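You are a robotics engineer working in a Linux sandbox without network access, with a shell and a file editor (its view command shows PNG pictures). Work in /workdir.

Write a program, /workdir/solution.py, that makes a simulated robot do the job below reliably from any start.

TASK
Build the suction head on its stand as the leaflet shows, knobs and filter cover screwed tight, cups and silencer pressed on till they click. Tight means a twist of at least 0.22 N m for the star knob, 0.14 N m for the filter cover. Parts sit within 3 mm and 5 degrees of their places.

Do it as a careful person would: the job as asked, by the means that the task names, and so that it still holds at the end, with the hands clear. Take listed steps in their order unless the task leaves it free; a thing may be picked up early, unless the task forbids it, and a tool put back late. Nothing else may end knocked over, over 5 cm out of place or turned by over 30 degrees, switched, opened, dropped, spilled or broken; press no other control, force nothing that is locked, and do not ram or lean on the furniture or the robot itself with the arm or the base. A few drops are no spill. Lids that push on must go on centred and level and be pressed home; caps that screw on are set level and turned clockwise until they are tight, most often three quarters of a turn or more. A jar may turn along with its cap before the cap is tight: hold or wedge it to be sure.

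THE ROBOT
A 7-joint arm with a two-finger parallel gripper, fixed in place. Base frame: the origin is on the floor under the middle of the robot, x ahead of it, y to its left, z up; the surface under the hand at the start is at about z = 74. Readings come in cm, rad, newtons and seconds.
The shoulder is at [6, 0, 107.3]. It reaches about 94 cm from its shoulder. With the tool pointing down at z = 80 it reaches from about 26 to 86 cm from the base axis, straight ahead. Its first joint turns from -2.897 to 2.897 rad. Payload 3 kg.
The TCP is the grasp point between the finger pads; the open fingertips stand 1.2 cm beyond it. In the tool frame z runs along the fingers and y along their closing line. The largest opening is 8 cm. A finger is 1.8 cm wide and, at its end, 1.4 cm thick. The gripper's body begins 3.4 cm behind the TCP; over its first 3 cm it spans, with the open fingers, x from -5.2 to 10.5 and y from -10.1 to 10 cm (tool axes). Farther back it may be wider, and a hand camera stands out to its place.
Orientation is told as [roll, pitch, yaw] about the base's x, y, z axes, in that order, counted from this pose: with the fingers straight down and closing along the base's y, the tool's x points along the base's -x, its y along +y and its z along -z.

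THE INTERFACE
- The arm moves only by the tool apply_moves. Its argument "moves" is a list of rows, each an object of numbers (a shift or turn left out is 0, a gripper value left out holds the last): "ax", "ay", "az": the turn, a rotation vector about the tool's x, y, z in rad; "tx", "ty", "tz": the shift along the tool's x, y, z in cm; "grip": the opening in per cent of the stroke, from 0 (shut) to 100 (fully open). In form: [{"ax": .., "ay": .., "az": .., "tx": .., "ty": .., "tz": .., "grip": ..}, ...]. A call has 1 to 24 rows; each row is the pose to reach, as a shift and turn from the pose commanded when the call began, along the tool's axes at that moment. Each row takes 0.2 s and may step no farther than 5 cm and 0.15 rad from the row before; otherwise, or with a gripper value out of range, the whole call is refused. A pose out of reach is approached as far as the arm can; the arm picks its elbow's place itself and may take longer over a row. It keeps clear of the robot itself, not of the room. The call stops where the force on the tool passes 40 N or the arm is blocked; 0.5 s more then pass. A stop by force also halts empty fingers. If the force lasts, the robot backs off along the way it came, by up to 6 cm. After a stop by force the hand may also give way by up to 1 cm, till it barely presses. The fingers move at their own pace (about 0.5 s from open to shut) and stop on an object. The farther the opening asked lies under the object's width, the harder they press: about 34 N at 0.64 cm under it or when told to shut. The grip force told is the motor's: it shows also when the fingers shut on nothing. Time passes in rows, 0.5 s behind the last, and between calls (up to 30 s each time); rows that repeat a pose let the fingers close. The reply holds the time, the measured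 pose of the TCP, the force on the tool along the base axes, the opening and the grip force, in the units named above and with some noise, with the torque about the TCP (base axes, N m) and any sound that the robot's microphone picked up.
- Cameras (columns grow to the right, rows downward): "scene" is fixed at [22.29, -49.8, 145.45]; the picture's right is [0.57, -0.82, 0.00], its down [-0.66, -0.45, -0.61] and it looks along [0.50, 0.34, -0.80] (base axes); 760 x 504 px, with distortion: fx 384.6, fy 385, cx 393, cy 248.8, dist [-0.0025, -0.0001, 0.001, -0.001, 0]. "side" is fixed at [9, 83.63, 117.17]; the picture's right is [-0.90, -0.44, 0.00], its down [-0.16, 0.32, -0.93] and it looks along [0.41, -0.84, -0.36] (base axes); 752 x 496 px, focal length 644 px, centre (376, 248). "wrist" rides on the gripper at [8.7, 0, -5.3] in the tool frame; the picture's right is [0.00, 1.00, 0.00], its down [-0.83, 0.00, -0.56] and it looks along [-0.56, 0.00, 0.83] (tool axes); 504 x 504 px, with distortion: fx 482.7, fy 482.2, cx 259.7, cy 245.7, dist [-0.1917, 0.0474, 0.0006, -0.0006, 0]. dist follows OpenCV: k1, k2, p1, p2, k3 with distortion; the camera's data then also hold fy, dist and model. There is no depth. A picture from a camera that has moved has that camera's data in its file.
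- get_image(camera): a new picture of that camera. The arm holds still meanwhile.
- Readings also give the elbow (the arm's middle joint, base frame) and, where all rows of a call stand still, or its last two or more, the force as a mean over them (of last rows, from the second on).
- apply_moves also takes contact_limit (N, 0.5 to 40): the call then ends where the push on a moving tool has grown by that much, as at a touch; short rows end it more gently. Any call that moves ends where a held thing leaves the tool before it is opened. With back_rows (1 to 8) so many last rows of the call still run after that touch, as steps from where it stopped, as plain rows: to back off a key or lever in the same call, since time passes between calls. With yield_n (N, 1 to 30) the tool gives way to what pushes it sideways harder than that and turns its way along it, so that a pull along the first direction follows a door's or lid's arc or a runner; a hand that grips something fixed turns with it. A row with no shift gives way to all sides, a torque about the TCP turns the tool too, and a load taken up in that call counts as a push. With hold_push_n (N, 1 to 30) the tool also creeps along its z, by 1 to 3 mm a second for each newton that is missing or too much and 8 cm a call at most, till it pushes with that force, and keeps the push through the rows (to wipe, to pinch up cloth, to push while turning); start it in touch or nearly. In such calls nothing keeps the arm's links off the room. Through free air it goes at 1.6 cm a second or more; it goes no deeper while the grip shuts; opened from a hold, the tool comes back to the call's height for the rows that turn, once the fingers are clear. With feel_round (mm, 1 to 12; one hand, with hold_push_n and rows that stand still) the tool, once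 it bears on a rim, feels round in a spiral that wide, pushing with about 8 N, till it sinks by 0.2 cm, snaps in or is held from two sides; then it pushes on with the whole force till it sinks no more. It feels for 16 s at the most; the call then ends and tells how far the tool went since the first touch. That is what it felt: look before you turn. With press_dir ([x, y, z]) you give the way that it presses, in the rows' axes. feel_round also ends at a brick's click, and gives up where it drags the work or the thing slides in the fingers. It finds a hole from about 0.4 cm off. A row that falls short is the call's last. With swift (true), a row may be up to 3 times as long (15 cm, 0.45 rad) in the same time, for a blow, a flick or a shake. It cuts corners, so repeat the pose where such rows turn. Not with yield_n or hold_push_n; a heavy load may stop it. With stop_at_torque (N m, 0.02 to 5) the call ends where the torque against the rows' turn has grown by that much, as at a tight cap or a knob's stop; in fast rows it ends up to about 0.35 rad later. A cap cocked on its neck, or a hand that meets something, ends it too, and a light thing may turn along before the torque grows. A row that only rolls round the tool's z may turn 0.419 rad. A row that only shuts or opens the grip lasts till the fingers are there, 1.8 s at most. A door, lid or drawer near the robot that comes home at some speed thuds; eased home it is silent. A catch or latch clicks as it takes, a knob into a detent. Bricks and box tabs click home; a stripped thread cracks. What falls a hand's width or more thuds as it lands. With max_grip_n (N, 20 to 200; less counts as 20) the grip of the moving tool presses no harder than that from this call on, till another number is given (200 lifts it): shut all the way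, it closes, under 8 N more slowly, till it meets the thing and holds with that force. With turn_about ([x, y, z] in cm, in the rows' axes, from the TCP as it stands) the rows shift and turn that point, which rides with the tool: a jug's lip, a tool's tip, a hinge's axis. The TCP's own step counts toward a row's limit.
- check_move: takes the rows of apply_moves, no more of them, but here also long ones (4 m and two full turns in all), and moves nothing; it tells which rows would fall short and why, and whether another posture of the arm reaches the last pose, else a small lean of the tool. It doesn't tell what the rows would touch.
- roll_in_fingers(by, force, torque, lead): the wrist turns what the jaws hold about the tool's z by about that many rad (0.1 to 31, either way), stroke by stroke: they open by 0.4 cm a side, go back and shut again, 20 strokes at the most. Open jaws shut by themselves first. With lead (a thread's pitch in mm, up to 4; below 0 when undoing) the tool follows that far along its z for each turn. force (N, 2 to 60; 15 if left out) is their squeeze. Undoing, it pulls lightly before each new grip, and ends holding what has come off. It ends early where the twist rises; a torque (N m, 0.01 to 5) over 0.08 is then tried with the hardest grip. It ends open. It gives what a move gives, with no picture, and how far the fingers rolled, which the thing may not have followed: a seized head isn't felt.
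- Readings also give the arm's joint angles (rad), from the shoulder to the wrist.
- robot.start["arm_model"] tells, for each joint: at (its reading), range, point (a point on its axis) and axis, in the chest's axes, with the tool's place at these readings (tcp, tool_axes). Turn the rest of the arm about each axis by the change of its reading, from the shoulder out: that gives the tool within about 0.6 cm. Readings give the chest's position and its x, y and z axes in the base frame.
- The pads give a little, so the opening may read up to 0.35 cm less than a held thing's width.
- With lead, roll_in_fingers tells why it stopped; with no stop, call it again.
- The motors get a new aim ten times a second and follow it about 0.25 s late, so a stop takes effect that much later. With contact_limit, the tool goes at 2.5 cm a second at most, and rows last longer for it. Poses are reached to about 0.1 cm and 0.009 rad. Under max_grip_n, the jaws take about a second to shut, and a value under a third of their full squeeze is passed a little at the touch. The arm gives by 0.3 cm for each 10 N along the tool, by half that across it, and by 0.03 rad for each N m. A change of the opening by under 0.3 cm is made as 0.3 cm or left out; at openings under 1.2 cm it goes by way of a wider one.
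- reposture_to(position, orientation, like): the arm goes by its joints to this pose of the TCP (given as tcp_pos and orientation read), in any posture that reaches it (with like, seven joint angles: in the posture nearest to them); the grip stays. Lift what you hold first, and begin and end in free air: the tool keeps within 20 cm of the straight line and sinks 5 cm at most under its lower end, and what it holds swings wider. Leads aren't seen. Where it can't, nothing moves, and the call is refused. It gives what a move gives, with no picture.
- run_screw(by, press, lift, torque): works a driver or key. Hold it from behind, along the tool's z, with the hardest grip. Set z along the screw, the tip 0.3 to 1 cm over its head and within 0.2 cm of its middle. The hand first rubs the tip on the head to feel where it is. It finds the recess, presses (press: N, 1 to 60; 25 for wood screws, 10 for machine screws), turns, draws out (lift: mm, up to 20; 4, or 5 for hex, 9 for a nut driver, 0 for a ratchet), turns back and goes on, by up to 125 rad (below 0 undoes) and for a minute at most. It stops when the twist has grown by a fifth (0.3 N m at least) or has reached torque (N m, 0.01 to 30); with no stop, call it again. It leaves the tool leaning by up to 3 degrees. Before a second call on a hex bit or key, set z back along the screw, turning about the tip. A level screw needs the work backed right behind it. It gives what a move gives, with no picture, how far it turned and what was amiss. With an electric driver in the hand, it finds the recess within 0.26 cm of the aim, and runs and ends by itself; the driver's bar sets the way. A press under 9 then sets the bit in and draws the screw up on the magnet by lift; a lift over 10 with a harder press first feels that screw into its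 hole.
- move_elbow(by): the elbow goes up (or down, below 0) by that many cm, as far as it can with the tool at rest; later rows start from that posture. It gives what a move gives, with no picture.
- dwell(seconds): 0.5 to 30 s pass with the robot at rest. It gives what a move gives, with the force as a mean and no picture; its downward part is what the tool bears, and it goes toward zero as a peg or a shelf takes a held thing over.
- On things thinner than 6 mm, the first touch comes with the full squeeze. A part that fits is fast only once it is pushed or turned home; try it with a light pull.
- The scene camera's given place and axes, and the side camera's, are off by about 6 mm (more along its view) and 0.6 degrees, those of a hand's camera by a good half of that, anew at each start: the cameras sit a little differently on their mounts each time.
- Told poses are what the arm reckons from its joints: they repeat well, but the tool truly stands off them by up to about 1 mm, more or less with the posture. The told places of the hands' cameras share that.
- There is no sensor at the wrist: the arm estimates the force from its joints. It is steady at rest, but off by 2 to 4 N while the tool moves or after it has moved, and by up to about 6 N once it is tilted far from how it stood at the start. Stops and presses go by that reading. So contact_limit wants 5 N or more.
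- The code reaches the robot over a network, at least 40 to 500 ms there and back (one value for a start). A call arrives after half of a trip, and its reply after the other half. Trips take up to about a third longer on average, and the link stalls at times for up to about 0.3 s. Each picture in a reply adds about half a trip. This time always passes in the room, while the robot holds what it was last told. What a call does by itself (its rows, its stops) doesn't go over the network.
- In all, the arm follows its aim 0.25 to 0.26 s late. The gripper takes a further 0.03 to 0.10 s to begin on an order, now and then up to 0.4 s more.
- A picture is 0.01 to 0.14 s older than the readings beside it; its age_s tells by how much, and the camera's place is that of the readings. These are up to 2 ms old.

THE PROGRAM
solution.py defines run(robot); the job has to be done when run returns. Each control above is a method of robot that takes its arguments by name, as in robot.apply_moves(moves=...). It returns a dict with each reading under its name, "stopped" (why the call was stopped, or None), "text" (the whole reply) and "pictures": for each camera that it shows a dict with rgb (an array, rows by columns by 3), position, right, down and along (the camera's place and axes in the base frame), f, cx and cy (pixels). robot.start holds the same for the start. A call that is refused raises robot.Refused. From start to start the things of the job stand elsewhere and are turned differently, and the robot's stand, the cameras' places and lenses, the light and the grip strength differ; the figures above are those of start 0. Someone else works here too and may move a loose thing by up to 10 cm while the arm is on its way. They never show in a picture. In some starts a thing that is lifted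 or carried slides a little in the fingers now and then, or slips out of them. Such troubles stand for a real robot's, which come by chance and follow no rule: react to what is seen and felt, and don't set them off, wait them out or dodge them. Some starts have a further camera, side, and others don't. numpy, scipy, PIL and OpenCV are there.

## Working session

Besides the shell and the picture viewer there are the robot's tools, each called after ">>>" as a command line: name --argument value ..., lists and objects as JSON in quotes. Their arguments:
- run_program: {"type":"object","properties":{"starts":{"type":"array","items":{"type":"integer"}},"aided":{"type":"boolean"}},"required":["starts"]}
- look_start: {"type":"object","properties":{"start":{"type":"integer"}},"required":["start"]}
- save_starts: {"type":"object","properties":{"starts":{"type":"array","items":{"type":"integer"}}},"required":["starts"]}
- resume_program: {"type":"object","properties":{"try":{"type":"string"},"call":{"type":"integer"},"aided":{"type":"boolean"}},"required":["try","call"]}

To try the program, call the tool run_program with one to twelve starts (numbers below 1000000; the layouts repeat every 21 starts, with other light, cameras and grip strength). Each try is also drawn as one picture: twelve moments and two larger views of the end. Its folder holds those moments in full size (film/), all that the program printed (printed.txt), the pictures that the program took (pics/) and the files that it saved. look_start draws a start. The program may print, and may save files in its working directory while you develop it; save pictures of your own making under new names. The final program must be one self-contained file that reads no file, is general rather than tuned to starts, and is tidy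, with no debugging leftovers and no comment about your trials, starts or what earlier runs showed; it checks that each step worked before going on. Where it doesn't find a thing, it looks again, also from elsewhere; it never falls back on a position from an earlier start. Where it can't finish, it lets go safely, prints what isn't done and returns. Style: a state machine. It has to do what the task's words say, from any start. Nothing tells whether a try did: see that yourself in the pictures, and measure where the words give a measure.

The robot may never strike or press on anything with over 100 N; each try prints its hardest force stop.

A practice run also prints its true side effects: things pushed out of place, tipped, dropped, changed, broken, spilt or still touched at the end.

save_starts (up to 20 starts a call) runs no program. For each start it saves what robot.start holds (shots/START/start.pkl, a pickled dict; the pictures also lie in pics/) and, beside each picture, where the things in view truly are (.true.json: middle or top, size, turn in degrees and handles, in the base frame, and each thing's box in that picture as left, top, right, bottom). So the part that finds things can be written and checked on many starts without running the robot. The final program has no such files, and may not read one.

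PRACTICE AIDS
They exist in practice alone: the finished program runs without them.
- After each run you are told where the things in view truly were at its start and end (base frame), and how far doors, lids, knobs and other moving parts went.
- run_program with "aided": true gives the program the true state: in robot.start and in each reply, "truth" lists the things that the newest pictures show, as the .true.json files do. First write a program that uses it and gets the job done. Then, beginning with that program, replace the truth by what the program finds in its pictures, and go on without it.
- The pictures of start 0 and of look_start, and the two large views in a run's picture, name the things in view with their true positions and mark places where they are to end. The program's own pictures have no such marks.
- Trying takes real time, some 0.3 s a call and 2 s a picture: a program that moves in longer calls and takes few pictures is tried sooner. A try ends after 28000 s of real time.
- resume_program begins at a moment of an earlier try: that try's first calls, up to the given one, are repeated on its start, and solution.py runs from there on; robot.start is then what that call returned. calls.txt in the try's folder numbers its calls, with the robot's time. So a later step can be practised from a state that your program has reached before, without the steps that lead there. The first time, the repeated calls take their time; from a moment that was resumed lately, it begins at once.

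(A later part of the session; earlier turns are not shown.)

View /workdir/tmp/a.png

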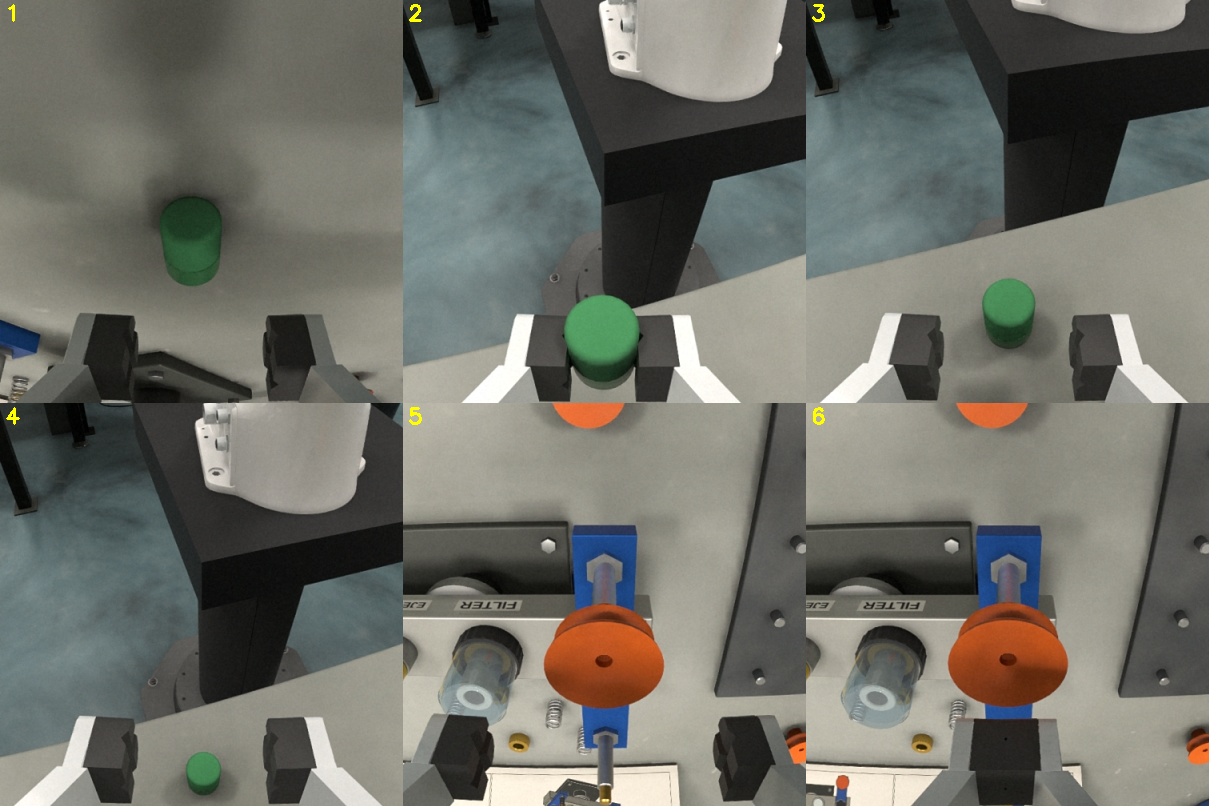

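```bash
cd /workdir; ls; ls src tmp runs; cat runs/011_start0/printed.txt | tail -40; cat runs/011_start0/log.txt | tail -60
```

```text
pics
runs
shots
solution.py
src
start0
tmp
runs:
003_start0
004_start0
005_start0
006_start0
007_start0
008_start0
009_start0
010_start0
011_start0

src:
a_base.py
b_kin.py

tmp:
P1.pkl
__pycache__
a.png
b.png
c.png
cal.py
dev.py
geo.py
geo1.py
geo2.py
kin1.py
sc0.png
sc12.png
sc14.png
sc16.png
sc20.png
sc4.png
sc8.png
sheet.py
tri.py
truth.txt
util.py
g t208/11 [47.26, -27.32, 75.68] [-0.002, 0.347, -0.662] F [-0.7, 0.1, 1.2] M [-0.15, -0.07, -0.03] w 1.7 34.1  
down t214/23 [35.83, -21.89, 75.66] [0.004, 0.351, -2.105] F [-1.3, -0.8, 4.1] M [-0.02, -0.08, 0.05] w 1.7 34.6 stopped in row 1: the force on the tool changed by as much as was aske 
g t228/36 [35.96, -21.99, 75.59] [0.0, -0.299, 1.044] F [-1.6, -0.7, 2.0] M [-0.06, -0.23, -0.16] w 1.73 34.2  
stand t235/52 [32.9, -17.96, 77.72] [0.002, 1.283, -0.299] F [-0.9, -0.8, 2.0] M [-0.14, -0.16, -0.05] w 1.73 34.3 stopped in row 1: the force on the tool changed by as much as was aske ['stops so far: 1, the hardest at 40 N']
lean1.45 t243/62 [34.33, -21.58, 80.54] [-0.01, 1.433, -0.314] F [0.1, -0.6, 1.8] M [-0.01, -0.23, 0.03] w 0.0 25.4 stopped in row 1: the arm was blocked (hand on something outside); the ['the wrist leant on something, up to 43 N', 'hardest press of base, trunk or arm so far: 42 N', 'stops so far: 3, the hardest at 40 N']
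lean1.10 t249/67 [34.04, -21.52, 76.6] [0.003, 1.103, -0.3] F [-1.1, -0.4, 4.4] M [-0.09, -0.32, -0.09] w 0.0 25.0 stopped in row 2: the force on the tool changed by as much as was aske ['hardest press of base, trunk or arm so far: 42 N', 'stops so far: 3, the hardest at 40 N']
lean0.80 t256/75 [33.96, -21.45, 75.47] [-0.003, 0.803, -0.295] F [-1.3, -0.8, 2.7] M [0.0, -0.17, -0.11] w 0.0 25.2 stopped in row 2: the force on the tool changed by as much as was aske ['hardest press of base, trunk or arm so far: 42 N', 'stops so far: 3, the hardest at 40 N']
lean-0.50 t265/82 [36.89, -19.03, 75.51] [-0.002, -0.503, 1.194] F [-2.3, -2.2, 3.5] M [-0.18, -0.26, -0.13] w 0.0 0.1 stopped in row 2: the force on the tool passed its limit at 40 N (the  ['hardest press of base, trunk or arm so far: 42 N', 'stops so far: 4, the hardest at 40 N']
lean-0.75 t271/87 [37.03, -19.08, 76.84] [0.0, -0.743, 1.204] F [-1.1, 0.8, 2.2] M [-0.24, -0.1, 0.01] w 0.0 0.0 stopped in row 2: the force on the tool passed its limit at 40 N (the  ['hardest press of base, trunk or arm so far: 42 N', 'stops so far: 5, the hardest at 40 N']
grip t285/101 [56.68, 28.51, 77.67] [0.002, -0.002, 0.0] F [0.2, 0.3, 1.5] M [-0.08, 0.1, 0.02] w 2.52 33.7  ['hardest press of base, trunk or arm so far: 42 N', 'stops so far: 5, the hardest at 40 N']
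cup t292/111 [44.46, 5.48, 89.78] [0.003, 0.0, -0.002] F [-0.4, -1.5, 2.2] M [0.07, -0.06, 0.04] w 3.36 35.3 stopped in row 1: the force on the tool changed by as much as was aske ['hardest press of base, trunk or arm so far: 42 N', 'stops so far: 5, the hardest at 40 N']
touch t298/118 [44.43, 5.44, 90.23] [0.003, 0.0, 0.0] F [-1.1, 0.6, 3.5] M [-0.12, 0.04, 0.09] w 0.0 26.8 stopped in row 1: the force on the tool changed by as much as was aske ['hardest press of base, trunk or arm so far: 42 N', 'stops so far: 5, the hardest at 40 N']
z90.23 F4 hardest press of base, trunk or arm so far: 42 N stops so far: 5, the hardest at 40 N| z90.21 F6 hardest press of base, trunk or arm so far: 42 N stops so far: 5, the hardest at 40 N| z90.19 F9 hardest press of base, trunk or arm so far: 42 N stops so far: 5, the hardest at 40 N| z90.16 F12 hardest press of base, trunk or arm so far: 42 N stops so far: 5, the hardest at 40 N| z90.15 F13 hardest press of base, trunk or arm so far: 42 N stops so far: 5, the hardest at 40 N| z90.09 F16 hardest press of base, trunk or arm so far: 42 N stops so far: 5, the hardest at 40 N| z90.07 F16 hardest press of base, trunk or arm so far: 42 N stops so far: 5, the hardest at 40 N| z90.01 F18 heard: snap hardest press of base, trunk or arm so far: 42 N stops so far: 5, the hardest at 40 N| z90.00 F22 hardest press of base, trunk or arm so far: 42 N stops so far: 5, the hardest at 40 N| z90.00 F26 hardest press of base, trunk or arm so far: 42 N stops so far: 5, the hardest at 40 N| z89.99 F28 hardest press of base, trunk or arm so far: 42 N stops so far: 5, the hardest at 40 N| z89.99 F28 hardest press of base, trunk or arm so far: 42 N stops so far: 5, the hardest at 40 N| z89.99 F31 hardest press of base, trunk or arm so far: 42 N stops so far: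 5, the hardest at 40 N| z89.99 F34 hardest press of base, trunk or arm so far: 42 N stops so far: 5, the hardest at 40 N| 
[ 32.94 -17.96  77.71] [32.94, -17.96, 77.71] [0.0, 1.279, -0.3] stopped in row 2: the force on the tool passed its limit at 40 N (the readings are from after the stop); the commanded pose is now the measured one [-0.4, -1.0, 2.7]
[ 32.9  -17.96  77.72] [32.9, -17.96, 77.72] [0.002, 1.283, -0.299] stopped in row 1: the force on the tool changed by as much as was asked; the commanded pose now lies on the row's line, as far along as the tool got [-0.9, -0.8, 2.0]
[ 34.99 -18.65  78.36] [34.99, -18.65, 78.36] [0.002, 1.281, -0.295] stopped in row 1: the force on the tool passed its limit at 40 N (the readings are from after the stop); the commanded pose is now the measured one [-2.5, 1.0, 3.7]
[ 34.99 -18.65  86.36] [34.96, -18.68, 86.4] [0.002, 1.281, -0.298] None [1.1, -1.0, 0.8]
[ 31. -26.  85.] [30.9, -26.0, 85.0] [0.01, 1.447, -0.298] None [0.2, 0.3, 0.5]
[ 34.  -21.5  85. ] [34.01, -21.49, 84.99] [-0.005, 1.447, -0.309] None [-1.0, -2.3, 0.9]
[ 34.  -21.5  81. ] [34.01, -21.48, 81.07] [0.002, 1.449, -0.303] None [0.4, -0.2, 2.6]
[ 34.33 -21.58  80.54] [34.33, -21.58, 80.54] [-0.01, 1.433, -0.314] stopped in row 1: the arm was blocked (hand on something outside); the commanded pose is now the measured one [0.1, -0.6, 1.8]
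[ 34.33 -21.58  86.  ] [34.33, -21.62, 85.97] [-0.012, 1.431, -0.314] None [-1.4, -1.1, -0.7]
[ 31. -26.  85.] [31.01, -26.03, 84.95] [0.009, 1.107, -0.295] None [-0.1, 0.7, 0.6]
[ 34.  -21.5  85. ] [34.05, -21.49, 84.98] [0.002, 1.106, -0.298] None [-1.7, -1.3, 0.8]
[ 34.  -21.5  81. ] [34.05, -21.54, 80.9] [0.003, 1.108, -0.3] None [-1.0, -1.0, 0.7]
[ 34.04 -21.52  76.6 ] [34.04, -21.52, 76.6] [0.003, 1.103, -0.3] stopped in row 2: the force on the tool changed by as much as was asked; the commanded pose now lies on the row's line, as far along as the tool got [-1.1, -0.4, 4.4]
[ 34.04 -21.52  86.  ] [33.98, -21.46, 86.07] [0.005, 1.103, -0.297] None [-0.3, -1.2, -1.1]
[ 31. -26.  85.] [30.95, -26.01, 85.0] [0.0, 0.803, -0.295] None [-0.9, 0.1, 1.5]
[ 34.  -21.5  85. ] [33.91, -21.45, 85.0] [-0.006, 0.803, -0.297] None [-0.5, -2.3, 2.2]
[ 34.  -21.5  81. ] [33.95, -21.47, 80.98] [-0.003, 0.805, -0.297] None [-1.5, -0.6, 2.9]
[ 33.96 -21.45  75.47] [33.96, -21.45, 75.47] [-0.003, 0.803, -0.295] stopped in row 2: the force on the tool changed by as much as was asked; the commanded pose now lies on the row's line, as far along as the tool got [-1.3, -0.8, 2.7]
[ 33.96 -21.45  86.  ] [33.92, -21.5, 86.02] [-0.004, 0.798, -0.295] None [-0.7, -0.6, 0.8]
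[ 37. -19.  85.] [36.96, -19.01, 85.08] [-0.005, -0.504, 1.199] None [-1.4, -2.1, 3.4]
[ 37. -19.  81.] [36.92, -19.01, 81.04] [-0.004, -0.504, 1.195] None [-0.4, 1.2, 3.4]
[ 36.89 -19.03  75.51] [36.89, -19.03, 75.51] [-0.002, -0.503, 1.194] stopped in row 2: the force on the tool passed its limit at 40 N (the readings are from after the stop); the commanded pose is now the measured one [-2.3, -2.2, 3.5]
[ 36.89 -19.03  86.  ] [36.95, -18.99, 85.96] [-0.003, -0.501, 1.194] None [-1.4, -0.2, 1.9]
[ 37. -19.  85.] [37.1, -18.99, 85.01] [-0.002, -0.749, 1.208] None [-3.2, -1.6, 4.8]
[ 37. -19.  83.] [37.03, -19.06, 82.96] [0.0, -0.749, 1.206] None [-0.9, -0.8, 4.5]
[ 37.03 -19.08  76.84] [37.03, -19.08, 76.84] [0.0, -0.743, 1.204] stopped in row 2: the force on the tool passed its limit at 40 N (the readings are from after the stop); the commanded pose is now the measured one [-1.1, 0.8, 2.2]
[ 37.03 -19.08  86.  ] [37.01, -19.02, 86.02] [0.0, -0.747, 1.204] None [-0.4, -1.4, 1.9]
[ 40. -18.  93.] [39.99, -18.06, 93.03] [-0.004, 0.002, 0.002] None [-1.5, -0.9, 2.8]
[ 40. -18.  93.] [39.99, -18.06, 93.03] [-0.002, 0.0, 0.004] None [-1.7, -1.1, 2.8]
[56.75 28.5  92.  ] [56.72, 28.54, 92.18] [0.002, 0.0, 0.0] None [-0.5, -1.8, 0.7]
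[56.75 28.5  80.4 ] [56.7, 28.58, 80.61] [0.002, 0.0, 0.0] None [-0.6, -0.9, 1.8]
[56.75 28.5  77.4 ] [56.71, 28.66, 77.64] [0.004, 0.0, 0.002] None [0.6, -0.2, 1.9]
[56.78 28.37 77.4 ] [56.81, 28.47, 77.65] [0.004, 0.0, 0.0] None [0.3, 0.3, 1.7]
[56.73 28.4  77.4 ] [56.76, 28.45, 77.64] [0.004, -0.002, 0.0] None [0.7, 0.7, 1.3]
[56.73 28.44 77.4 ] [56.72, 28.47, 77.63] [0.004, 0.0, 0.0] None [0.6, 0.8, 1.3]
[56.75 28.5  92.  ] [56.64, 28.49, 92.18] [0.002, 0.0, 0.0] None [0.3, -1.0, 0.1]
[44.46  5.45 93.  ] [44.36, 5.46, 93.09] [0.005, -0.001, -0.002] None [0.2, 0.7, 1.3]
[44.46  5.45 91.  ] [44.38, 5.47, 91.12] [0.003, 0.0, -0.002] None [-0.6, -1.0, 2.6]
[44.52  5.43 91.  ] [44.5, 5.45, 91.14] [0.003, 0.0, -0.002] None [-1.7, -0.8, 1.7]
[44.49  5.43 91.  ] [44.49, 5.45, 91.13] [0.003, 0.0, -0.002] None [-1.7, -0.8, 1.7]
[44.46  5.48 89.78] [44.46, 5.48, 89.78] [0.003, 0.0, -0.002] stopped in row 1: the force on the tool changed by as much as was asked; the commanded pose now lies on the row's line, as far along as the tool got [-0.4, -1.5, 2.2]
[44.46  5.48 92.78] [44.41, 5.47, 92.86] [0.003, -0.001, 0.0] None [-2.0, 0.2, 0.2]
[44.46  5.45 93.1 ] [44.44, 5.43, 93.12] [0.003, 0.0, 0.0] None [-1.5, 0.0, 0.2]
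[44.46  5.45 91.7 ] [44.46, 5.44, 91.73] [0.003, 0.0, 0.0] None [-0.8, -1.3, 2.8]
[44.43  5.44 90.23] [44.43, 5.44, 90.23] [0.003, 0.0, 0.0] stopped in row 1: the force on the tool changed by as much as was asked; the commanded pose now lies on the row's line, as far along as the tool got [-1.1, 0.6, 3.5]
[44.43  5.44 90.13] [44.43, 5.44, 90.23] [0.003, 0.0, 0.0] None [-1.5, 0.5, 3.7]
[44.43  5.44 90.03] [44.41, 5.44, 90.21] [0.003, -0.001, 0.0] None [-2.8, 0.5, 6.4]
[44.43  5.44 89.93] [44.39, 5.44, 90.19] [0.003, -0.001, 0.0] None [-4.1, 0.4, 9.1]
[44.43  5.44 89.83] [44.37, 5.41, 90.16] [0.003, 0.0, 0.0] None [-5.1, 0.4, 11.5]
[44.43  5.44 89.73] [44.4, 5.4, 90.15] [0.003, 0.004, 0.0] None [-7.7, 0.9, 13.4]
[44.43  5.44 89.63] [44.34, 5.41, 90.09] [0.003, 0.005, 0.0] None [-8.7, 0.9, 15.6]
[44.43  5.44 89.53] [44.33, 5.41, 90.07] [0.005, 0.005, 0.0] None [-9.1, 0.9, 15.9]
[44.43  5.44 89.43] [44.3, 5.42, 90.01] [0.005, 0.007, 0.0] None [-10.5, 0.7, 18.0]
[44.43  5.44 89.33] [44.28, 5.42, 90.0] [0.005, 0.005, 0.0] None [-12.0, 0.5, 21.9]
[44.43  5.44 89.23] [44.28, 5.43, 90.0] [0.004, 0.005, 0.0] None [-14.7, -0.7, 25.9]
[44.43  5.44 89.13] [44.26, 5.43, 89.99] [0.004, 0.003, 0.0] None [-14.5, 0.1, 27.6]
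[44.43  5.44 89.03] [44.27, 5.44, 89.99] [0.004, 0.003, -0.002] None [-15.8, -1.0, 28.3]
[44.43  5.44 88.93] [44.27, 5.45, 89.99] [0.004, 0.003, -0.002] None [-17.0, -1.4, 30.9]
[44.43  5.44 88.83] [44.26, 5.45, 89.99] [0.004, 0.003, -0.002] None [-18.2, -1.7, 33.8]
[44.43  5.44 92.83] [44.47, 5.46, 92.8] [0.005, 0.0, 0.0] None [-1.5, 0.2, 0.2]
```

```bash
cd /workdir; cat src/a_base.py; cat src/b_kin.py; cat tmp/dev.py
```

```text
import itertools

import cv2
import numpy as np
from scipy import ndimage
from scipy.spatial.transform import Rotation

UP = np.array([0.0, 0.0, 1.0])
TOOL_DOWN = np.diag([-1.0, 1.0, -1.0])


# ---------------------------------------------------------------- geometry

def unit(v):
    v = np.asarray(v, float)
    return v / (np.linalg.norm(v, axis=-1, keepdims=True) + 1e-12)


def turn(rotvec):
    return cv2.Rodrigues(np.array(rotvec, float))[0]


def turn_z(angle):
    return turn([0.0, 0.0, angle])


def rotvec_of(R):
    return Rotation.from_matrix(R).as_rotvec()


def heading(angle):
    return np.array([np.cos(angle), np.sin(angle), 0.0])


def bearing(v):
    return np.arctan2(v[1], v[0])


def wrap(angle, period=2 * np.pi):
    return (angle + period / 2) % period - period / 2


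def angle_between(a, b):
    return np.arccos(np.clip(unit(a) @ unit(b), -1.0, 1.0))


def turn_onto(a, b):
    """The shortest rotation that takes direction a to direction b."""
    axis = np.cross(a, b)
    if np.linalg.norm(axis) < 1e-6:
        axis = np.cross(a, np.eye(3)[np.argmin(np.abs(a))])
    return turn(unit(axis) * angle_between(a, b))


class Pose:
    """A rigid transform: rotation R and position p."""

    def __init__(self, R=None, p=(0.0, 0.0, 0.0)):
        self.R = np.eye(3) if R is None else np.array(R, float)
        self.p = np.array(p, float)

    def __matmul__(self, other):
        return Pose(self.R @ other.R, self.R @ other.p + self.p)

    def __call__(self, points):
        return np.asarray(points, float) @ self.R.T + self.p

    @property
    def inv(self):
        return Pose(self.R.T, -self.R.T @ self.p)

    @property
    def axis(self):
        return self.R[:, 2]

    def shifted(self, shift):
        return Pose(self.R, self.p + shift)

    def nudged(self, x):
        """Shifted by x[:3] and turned about its own origin by x[3:], both in the outer frame."""
        return Pose(turn(x[3:6]) @ self.R, self.p + x[:3])

    def turned_about(self, point, R):
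        return Pose(R @ self.R, R @ (self.p - point) + point)


# ---------------------------------------------------------------- solids

class Lathe:
    """A solid of revolution about a vertical line through (x, y); section is its (radius, height) outline."""

    CELL = 0.02
    RIM = 1.0

    def __init__(self, section, x=0.0, y=0.0, outlined=True):
        self.section = np.array(section, float)
        self.centre = np.array([x, y, 0.0])
        self.outlined = outlined
        self.radius = self.section[:, 0].max()
        self.low, self.high = self.section[:, 1].min(), self.section[:, 1].max()
        self.corner = np.array([-self.radius - self.RIM, self.low - self.RIM])
        size = np.array([2 * self.radius, self.high - self.low]) + 2 * self.RIM
        solid = np.zeros((size[::-1] / self.CELL).astype(int) + 1, np.uint8)
        for side in (1, -1):
            outline = (self.section * [side, 1] - self.corner) / self.CELL
            cv2.fillPoly(solid, [np.round(outline).astype(np.int32)], 1)
        outside = cv2.distanceTransform(1 - solid, cv2.DIST_L2, 5)
        self.field = (outside - cv2.distanceTransform(solid, cv2.DIST_L2, 5)) * self.CELL

    def distance(self, points):
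        r = np.hypot(points[..., 0] - self.centre[0], points[..., 1] - self.centre[1])
        h = points[..., 2]
        r_in = np.minimum(r, self.radius + self.RIM - self.CELL)
        h_in = np.clip(h, self.low - self.RIM, self.high + self.RIM - self.CELL)
        column = ((r_in - self.corner[0]) / self.CELL + 0.5).astype(int)
        row = ((h_in - self.corner[1]) / self.CELL + 0.5).astype(int)
        return self.field[row, column] + np.hypot(r - r_in, h - h_in)

    def ring(self, r, h, count):
        a = np.arange(count) * 2 * np.pi / count
        return np.stack([r * np.cos(a), r * np.sin(a), np.full(count, h)], 1) + self.centre

    def edges(self, eye):
        """Points and tangents of the rims and of the flanks as seen from eye."""
        points, tangents = [], []
        eye = eye - self.centre
        for r, h in self.section:
            if r > 0.01:
                ring = self.ring(r, h, 12 + 6 * int(r * 3.1))
                points.append(ring)
                tangents.append(np.cross(UP, ring - self.centre) / r)
        for (r0, h0), (r1, h1) in zip(self.section, self.section[1:]):
            if h1 - h0 > 0.17 and min(r0, r1) > 0.01:
                touch = (r0 + (r1 - r0) / (h1 - h0) * (eye[2] - h0)) / (np.hypot(*eye[:2]) + 1e-9)
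                for side in (1, -1):
                    out = heading(bearing(eye) + side * np.arccos(np.clip(touch, -1, 1)))
                    line = segment(self.centre + r0 * out + h0 * UP, self.centre + r1 * out + h1 * UP)
                    points.append(line[0])
                    tangents.append(line[1] * (abs(touch) < 1))
        return np.vstack(points), np.vstack(tangents)

    def hulls(self):
        """Convex pieces whose union is the outer form."""
        return [np.vstack([self.ring(r0, h0, 20), self.ring(r1, h1, 20)])
                for (r0, h0), (r1, h1) in zip(self.section, self.section[1:]) if h1 > h0]

    def skin(self, step):
        rings = []
        for a, b in zip(self.section, self.section[1:]):
            for r, h in np.linspace(a, b, int(np.linalg.norm(b - a) / step) + 1, endpoint=False):
                rings.append(self.ring(r, h, int(2 * np.pi * r / step) + 1))
        return np.vstack(rings)


class Box:
    """A box along the axes, from corner low to corner high."""

    def __init__(self, low, high, outlined=True):
        self.centre = (np.array(low, float) + high) / 2
        self.half = np.abs(np.array(high, float) - low) / 2
        self.outlined = outlined
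        self.corners = self.centre + self.half * np.array(list(itertools.product((-1, 1), repeat=3)))
        lines = [segment(self.corners[i], self.corners[i | bit], 0.4)
                 for i in range(8) for bit in (1, 2, 4) if not i & bit]
        self.lines = tuple(np.vstack(part) for part in zip(*lines))

    def distance(self, points):
        over = np.abs(points - self.centre) - self.half
        return np.linalg.norm(np.maximum(over, 0), axis=-1) + np.minimum(over.max(-1), 0)

    def edges(self, eye):
        return self.lines

    def hulls(self):
        return [self.corners]

    def skin(self, step):
        ticks = [np.linspace(-h, h, int(np.ceil(2 * h / step)) + 1) for h in self.half]
        grid = np.stack(np.meshgrid(*ticks, indexing="ij"), -1).reshape(-1, 3)
        return grid[(np.abs(grid) > self.half - 1e-6).any(1)] + self.centre


def segment(a, b, step=0.2):
    """Points along a straight line, and its direction at each."""
    a, b = np.array(a, float), np.array(b, float)
    count = max(int(np.linalg.norm(b - a) / step + 0.37), 1)
    return a + np.outer((np.arange(count) + 0.5) / count, b - a), np.tile(unit(b - a), (count, 1))


def rod(r, low, high, x=0.0, y=0.0, bore=0.0, outlined=True):
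    section = [(bore, low), (r, low), (r, high), (bore, high), (bore, low)]
    return Lathe(section, x, y, outlined)


class Shape:
    """A union of solids."""

    SIGHT = np.geomspace(0.06, 14.0, 44)

    def __init__(self, *solids):
        self.solids = solids

    def distance(self, points):
        return np.min([solid.distance(points) for solid in self.solids], axis=0)

    def hidden(self, points, eye):
        sight = points[:, None] + unit(eye - points)[:, None] * self.SIGHT[:, None]
        return self.distance(sight).min(1) < -0.03

    def edges(self, eye):
        """The edges that can be seen from eye."""
        found = [solid.edges(eye) for solid in self.solids if solid.outlined]
        points, tangents = (np.vstack(part) for part in zip(*found))
        seen = tangents.any(1) & ~self.hidden(points, eye)
        return points[seen], tangents[seen]

    def hulls(self):
        return [hull for solid in self.solids for hull in solid.hulls()]

    def skin(self, step):
        return np.vstack([solid.skin(step) for solid in self.solids])
# ---------------------------------------------------------------- arm model

def tool_axes(yaw, lean=0.0):
    """Tool axes with the camera facing along yaw; a positive lean lifts the camera and tips the fingers toward it."""
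    return turn_z(yaw) @ turn([0.0, lean, 0.0]) @ TOOL_DOWN


def yaw_and_lean(R):
    yaw = bearing(np.cross(R[:, 1], UP))
    return yaw, np.arctan2(-R[:, 2] @ heading(yaw), -R[2, 2])


class Kinematics:
    """Forward and inverse kinematics for many poses at once."""

    MARGIN = 0.1

    def __init__(self, start):
        model = start["arm_model"]
        chest = Pose(np.array(start["chest axes"]).T, start["chest position"])
        self.at = np.array(model["at"])
        self.low, self.high = np.array(model["range"]).T
        self.points = chest(model["point"])
        self.axes = unit(np.array(model["axis"]) @ chest.R.T)
        self.tool = chest @ Pose(Rotation.from_matrix(np.array(model["tool_axes"]).T).as_matrix(), model["tcp"])
        self.shoulder = self.points[0]
        self.cross = np.cross(np.eye(3), self.axes[:, None])

    def forward(self, q):
        """Tool axes and position, and each joint's point and axis."""
        R, p = np.tile(np.eye(3), (len(q), 1, 1)), np.zeros((len(q), 3))
        points, axes = [], []
        for angle, point, axis, K in zip((q - self.at).T, self.points, self.axes, self.cross):
            points.append(R @ point + p)
            axes.append(R @ axis)
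            R = R @ (np.eye(3) + np.sin(angle)[:, None, None] * K + (1 - np.cos(angle))[:, None, None] * (K @ K))
            p = points[-1] - R @ point
        return R @ self.tool.R, R @ self.tool.p + p, np.stack(points, 1), np.stack(axes, 1)

    def easy_posture(self, R, p):
        """Elbow up, the arm in one upright plane with the tool."""
        q = np.tile([0.0, 0.3, 0.0, 1.9, 0.0, 0.9, 0.0], (len(p), 1))
        wrist = p - 20.0 * R[:, :, 2] - self.shoulder
        q[:, 0] = np.arctan2(wrist[:, 1], wrist[:, 0])
        yaw = np.arctan2(-R[:, 0, 1], R[:, 1, 1])
        middle = (self.low[6] + self.high[6]) / 2
        q[:, 6] = wrap(q[:, 0] - yaw - middle) + middle
        return q

    def solve(self, R, p, seed=None, steps=40):
        """Joint angles for these tool poses, and which of them are reached."""
        q = self.easy_posture(R, p) if seed is None else np.array(seed, float)
        for _ in range(steps):
            R_now, p_now, points, axes = self.forward(q)
            error = np.hstack([(p - p_now) / 30.0, Rotation.from_matrix(R @ R_now.transpose(0, 2, 1)).as_rotvec()])
            if np.abs(error).max() < 1e-4:
                break
            J = np.concatenate([np.cross(axes, p_now[:, None] - points) / 30.0, axes], 2)
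            room = np.minimum(q - self.low, self.high - q) - self.MARGIN
            free = J * np.clip(room / 0.3, 0.03, 1.0)[:, :, None]
            step = free @ np.linalg.solve(J.transpose(0, 2, 1) @ free + 1e-3 * np.eye(6), error[:, :, None])
            step = step[:, :, 0] / np.maximum(np.abs(step).max(1) / 0.4, 1.0)
            q = np.clip(q + step, self.low + self.MARGIN, self.high - self.MARGIN)
        return q, np.abs(error).max(1) < 2e-3
import numpy as np, os, time, json
from scipy.spatial.transform import Rotation as Rot
R0=np.diag([-1.,1,-1])
def rpy2R(o): return Rot.from_euler('xyz',o).as_matrix()@R0
class A:
    def __init__(s,robot):
        s.r=robot; s.last=robot.start; s.sync(); s.f=open('log.txt','a')
    def log(s,*a): print(*a,file=s.f,flush=True)
    def sync(s):
        s.p=np.array(s.last['tcp_pos'],float); s.R=rpy2R(s.last['orientation'])
    def show(s,tag=''):
        l=s.last
        print(tag,l['clock'],l['tcp_pos'],l['orientation'],'F',l['ft_force'],'M',l['moment'],'w',l['width'],l['finger_force'],l['stopped'],[x for x in l['text'].split('\n') if x.split(':')[0] not in ('clock','tcp_pos','orientation','ft_force','moment','width','finger_force','joint angles','elbow','chest position','chest axes',"joints allow a turn about the tool's z of")])
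    def go(s,p,R=None,grip=None,step=4,hold=0,**kw):
        p=np.array(p,float)
        if R is None: R=s.R
        tot=Rot.from_matrix(s.R.T@R).as_rotvec()
        while True:
            d=s.R.T@(p-s.p); rv=Rot.from_matrix(s.R.T@R).as_rotvec()
            n=int(max(np.ceil(np.linalg.norm(d)/step),np.ceil(np.linalg.norm(rv)/0.14),1))
            m=min(n,24-hold)
            rows=[]
            for i in list(range(1,m+1))+[m]*hold:
                a=rv*i/n;t=d*i/n
                row=dict(ax=a[0],ay=a[1],az=a[2],tx=t[0],ty=t[1],tz=t[2])
                if grip is not None: row['grip']=grip
                rows.append({k:float(v) for k,v in row.items()})
            s.last=s.r.apply_moves(moves=rows,**kw)
            s.p=s.p+s.R@d*m/n; s.R=s.R@Rot.from_rotvec(rv*m/n).as_matrix()
            if s.last['stopped']: s.sync(); break
            if m==n: break
        s.log(s.p.round(2),s.last['tcp_pos'],s.last['orientation'],s.last['stopped'],s.last['ft_force'])
        return s.last
    def grip(s,g,**kw):
        s.last=s.r.apply_moves(moves=[dict(grip=g)],**kw); return s.last
    def pic(s): return s.r.get_image(camera='wrist')['pictures']['wrist']
    def look(s,target,dist,yaw,pitch,roll=0):
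        R=rpy2R([roll,pitch,yaw])
        cam=np.array(target)-dist*R@np.array([-0.56,0,0.83])
        s.go(cam-R@np.array([8.7,0,-5.3]),R)
        return s.pic()
    def fine(s,p,R=None):
        s.go(p,R)
        for k in range(3):
            e=np.array(p)-s.last['tcp_pos']
            if np.hypot(*e[:2])<.035: break
            s.go(s.p+e*[.8,.8,0])
    def pick(s,P,yaw=0,g=70,**kw):
        R=rpy2R([0,0,yaw]); s.go([s.p[0],s.p[1],max(s.p[2],92)],grip=g); s.go([P[0],P[1],92],R); s.go([P[0],P[1],P[2]+3]); s.fine(P); s.grip(0,**kw); s.show('grip')
        s.go([P[0],P[1],92]); 
    def curve(s,dz,n,fmax=25):
        for i in range(n):
            s.go(s.p+[0,0,-dz],hold=2); l=s.last
            print('  %.2f F%s M%s'%(l['tcp_pos'][2],l['ft_force'],l['moment']),[x for x in l['text'].split('\n') if 'sound' in x or 'click' in x or 'hear' in x] or '',l['stopped'] or '')
            if l['ft_force'][2]>fmax or l['stopped']: break
    def extra(s):
        l=s.last
        return [x[:200] for x in l['text'].split('\n') if x.split(':')[0] not in ('clock','tcp_pos','orientation','ft_force','moment','width','finger_force','joint angles','elbow','chest position','chest axes',"joints allow a turn about the tool's z of",'mean force') and not x.startswith('stopped in')]
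    def show(s,tag=''):
        l=s.last
        print(tag,'t%.0f/%.0f'%(l['clock'],time.time()-T0),l['tcp_pos'],l['orientation'],'F',l['ft_force'],'M',l['moment'],'w',l['width'],l['finger_force'],(l['stopped'] or '')[:70],s.extra() or '')
T0=time.time()
def stroke(a,P,g,n=11,y0=2.7):
    a.go(P,rpy2R([0,0,1.0]),grip=g); a.go(P,rpy2R([0,0,y0])); a.grip(0); print('w',a.last['width'],end=' ')
    big=0
    for i in range(n):
        a.last=a.r.apply_moves(moves=[dict(az=.2),dict(az=.4)],hold_push_n=4); l=a.last
        print('%.2f z%.2f M%.2f'%(l['orientation'][2],l['tcp_pos'][2],l['moment'][2]),*a.extra(),l['stopped'] or '',end='| ')
        big+=l['moment'][2]>.28
        if big>=3: break
    a.show('end')
    a.grip(g); a.sync(); a.go(a.p,rpy2R([0,0,0]))
    return big>=2
```

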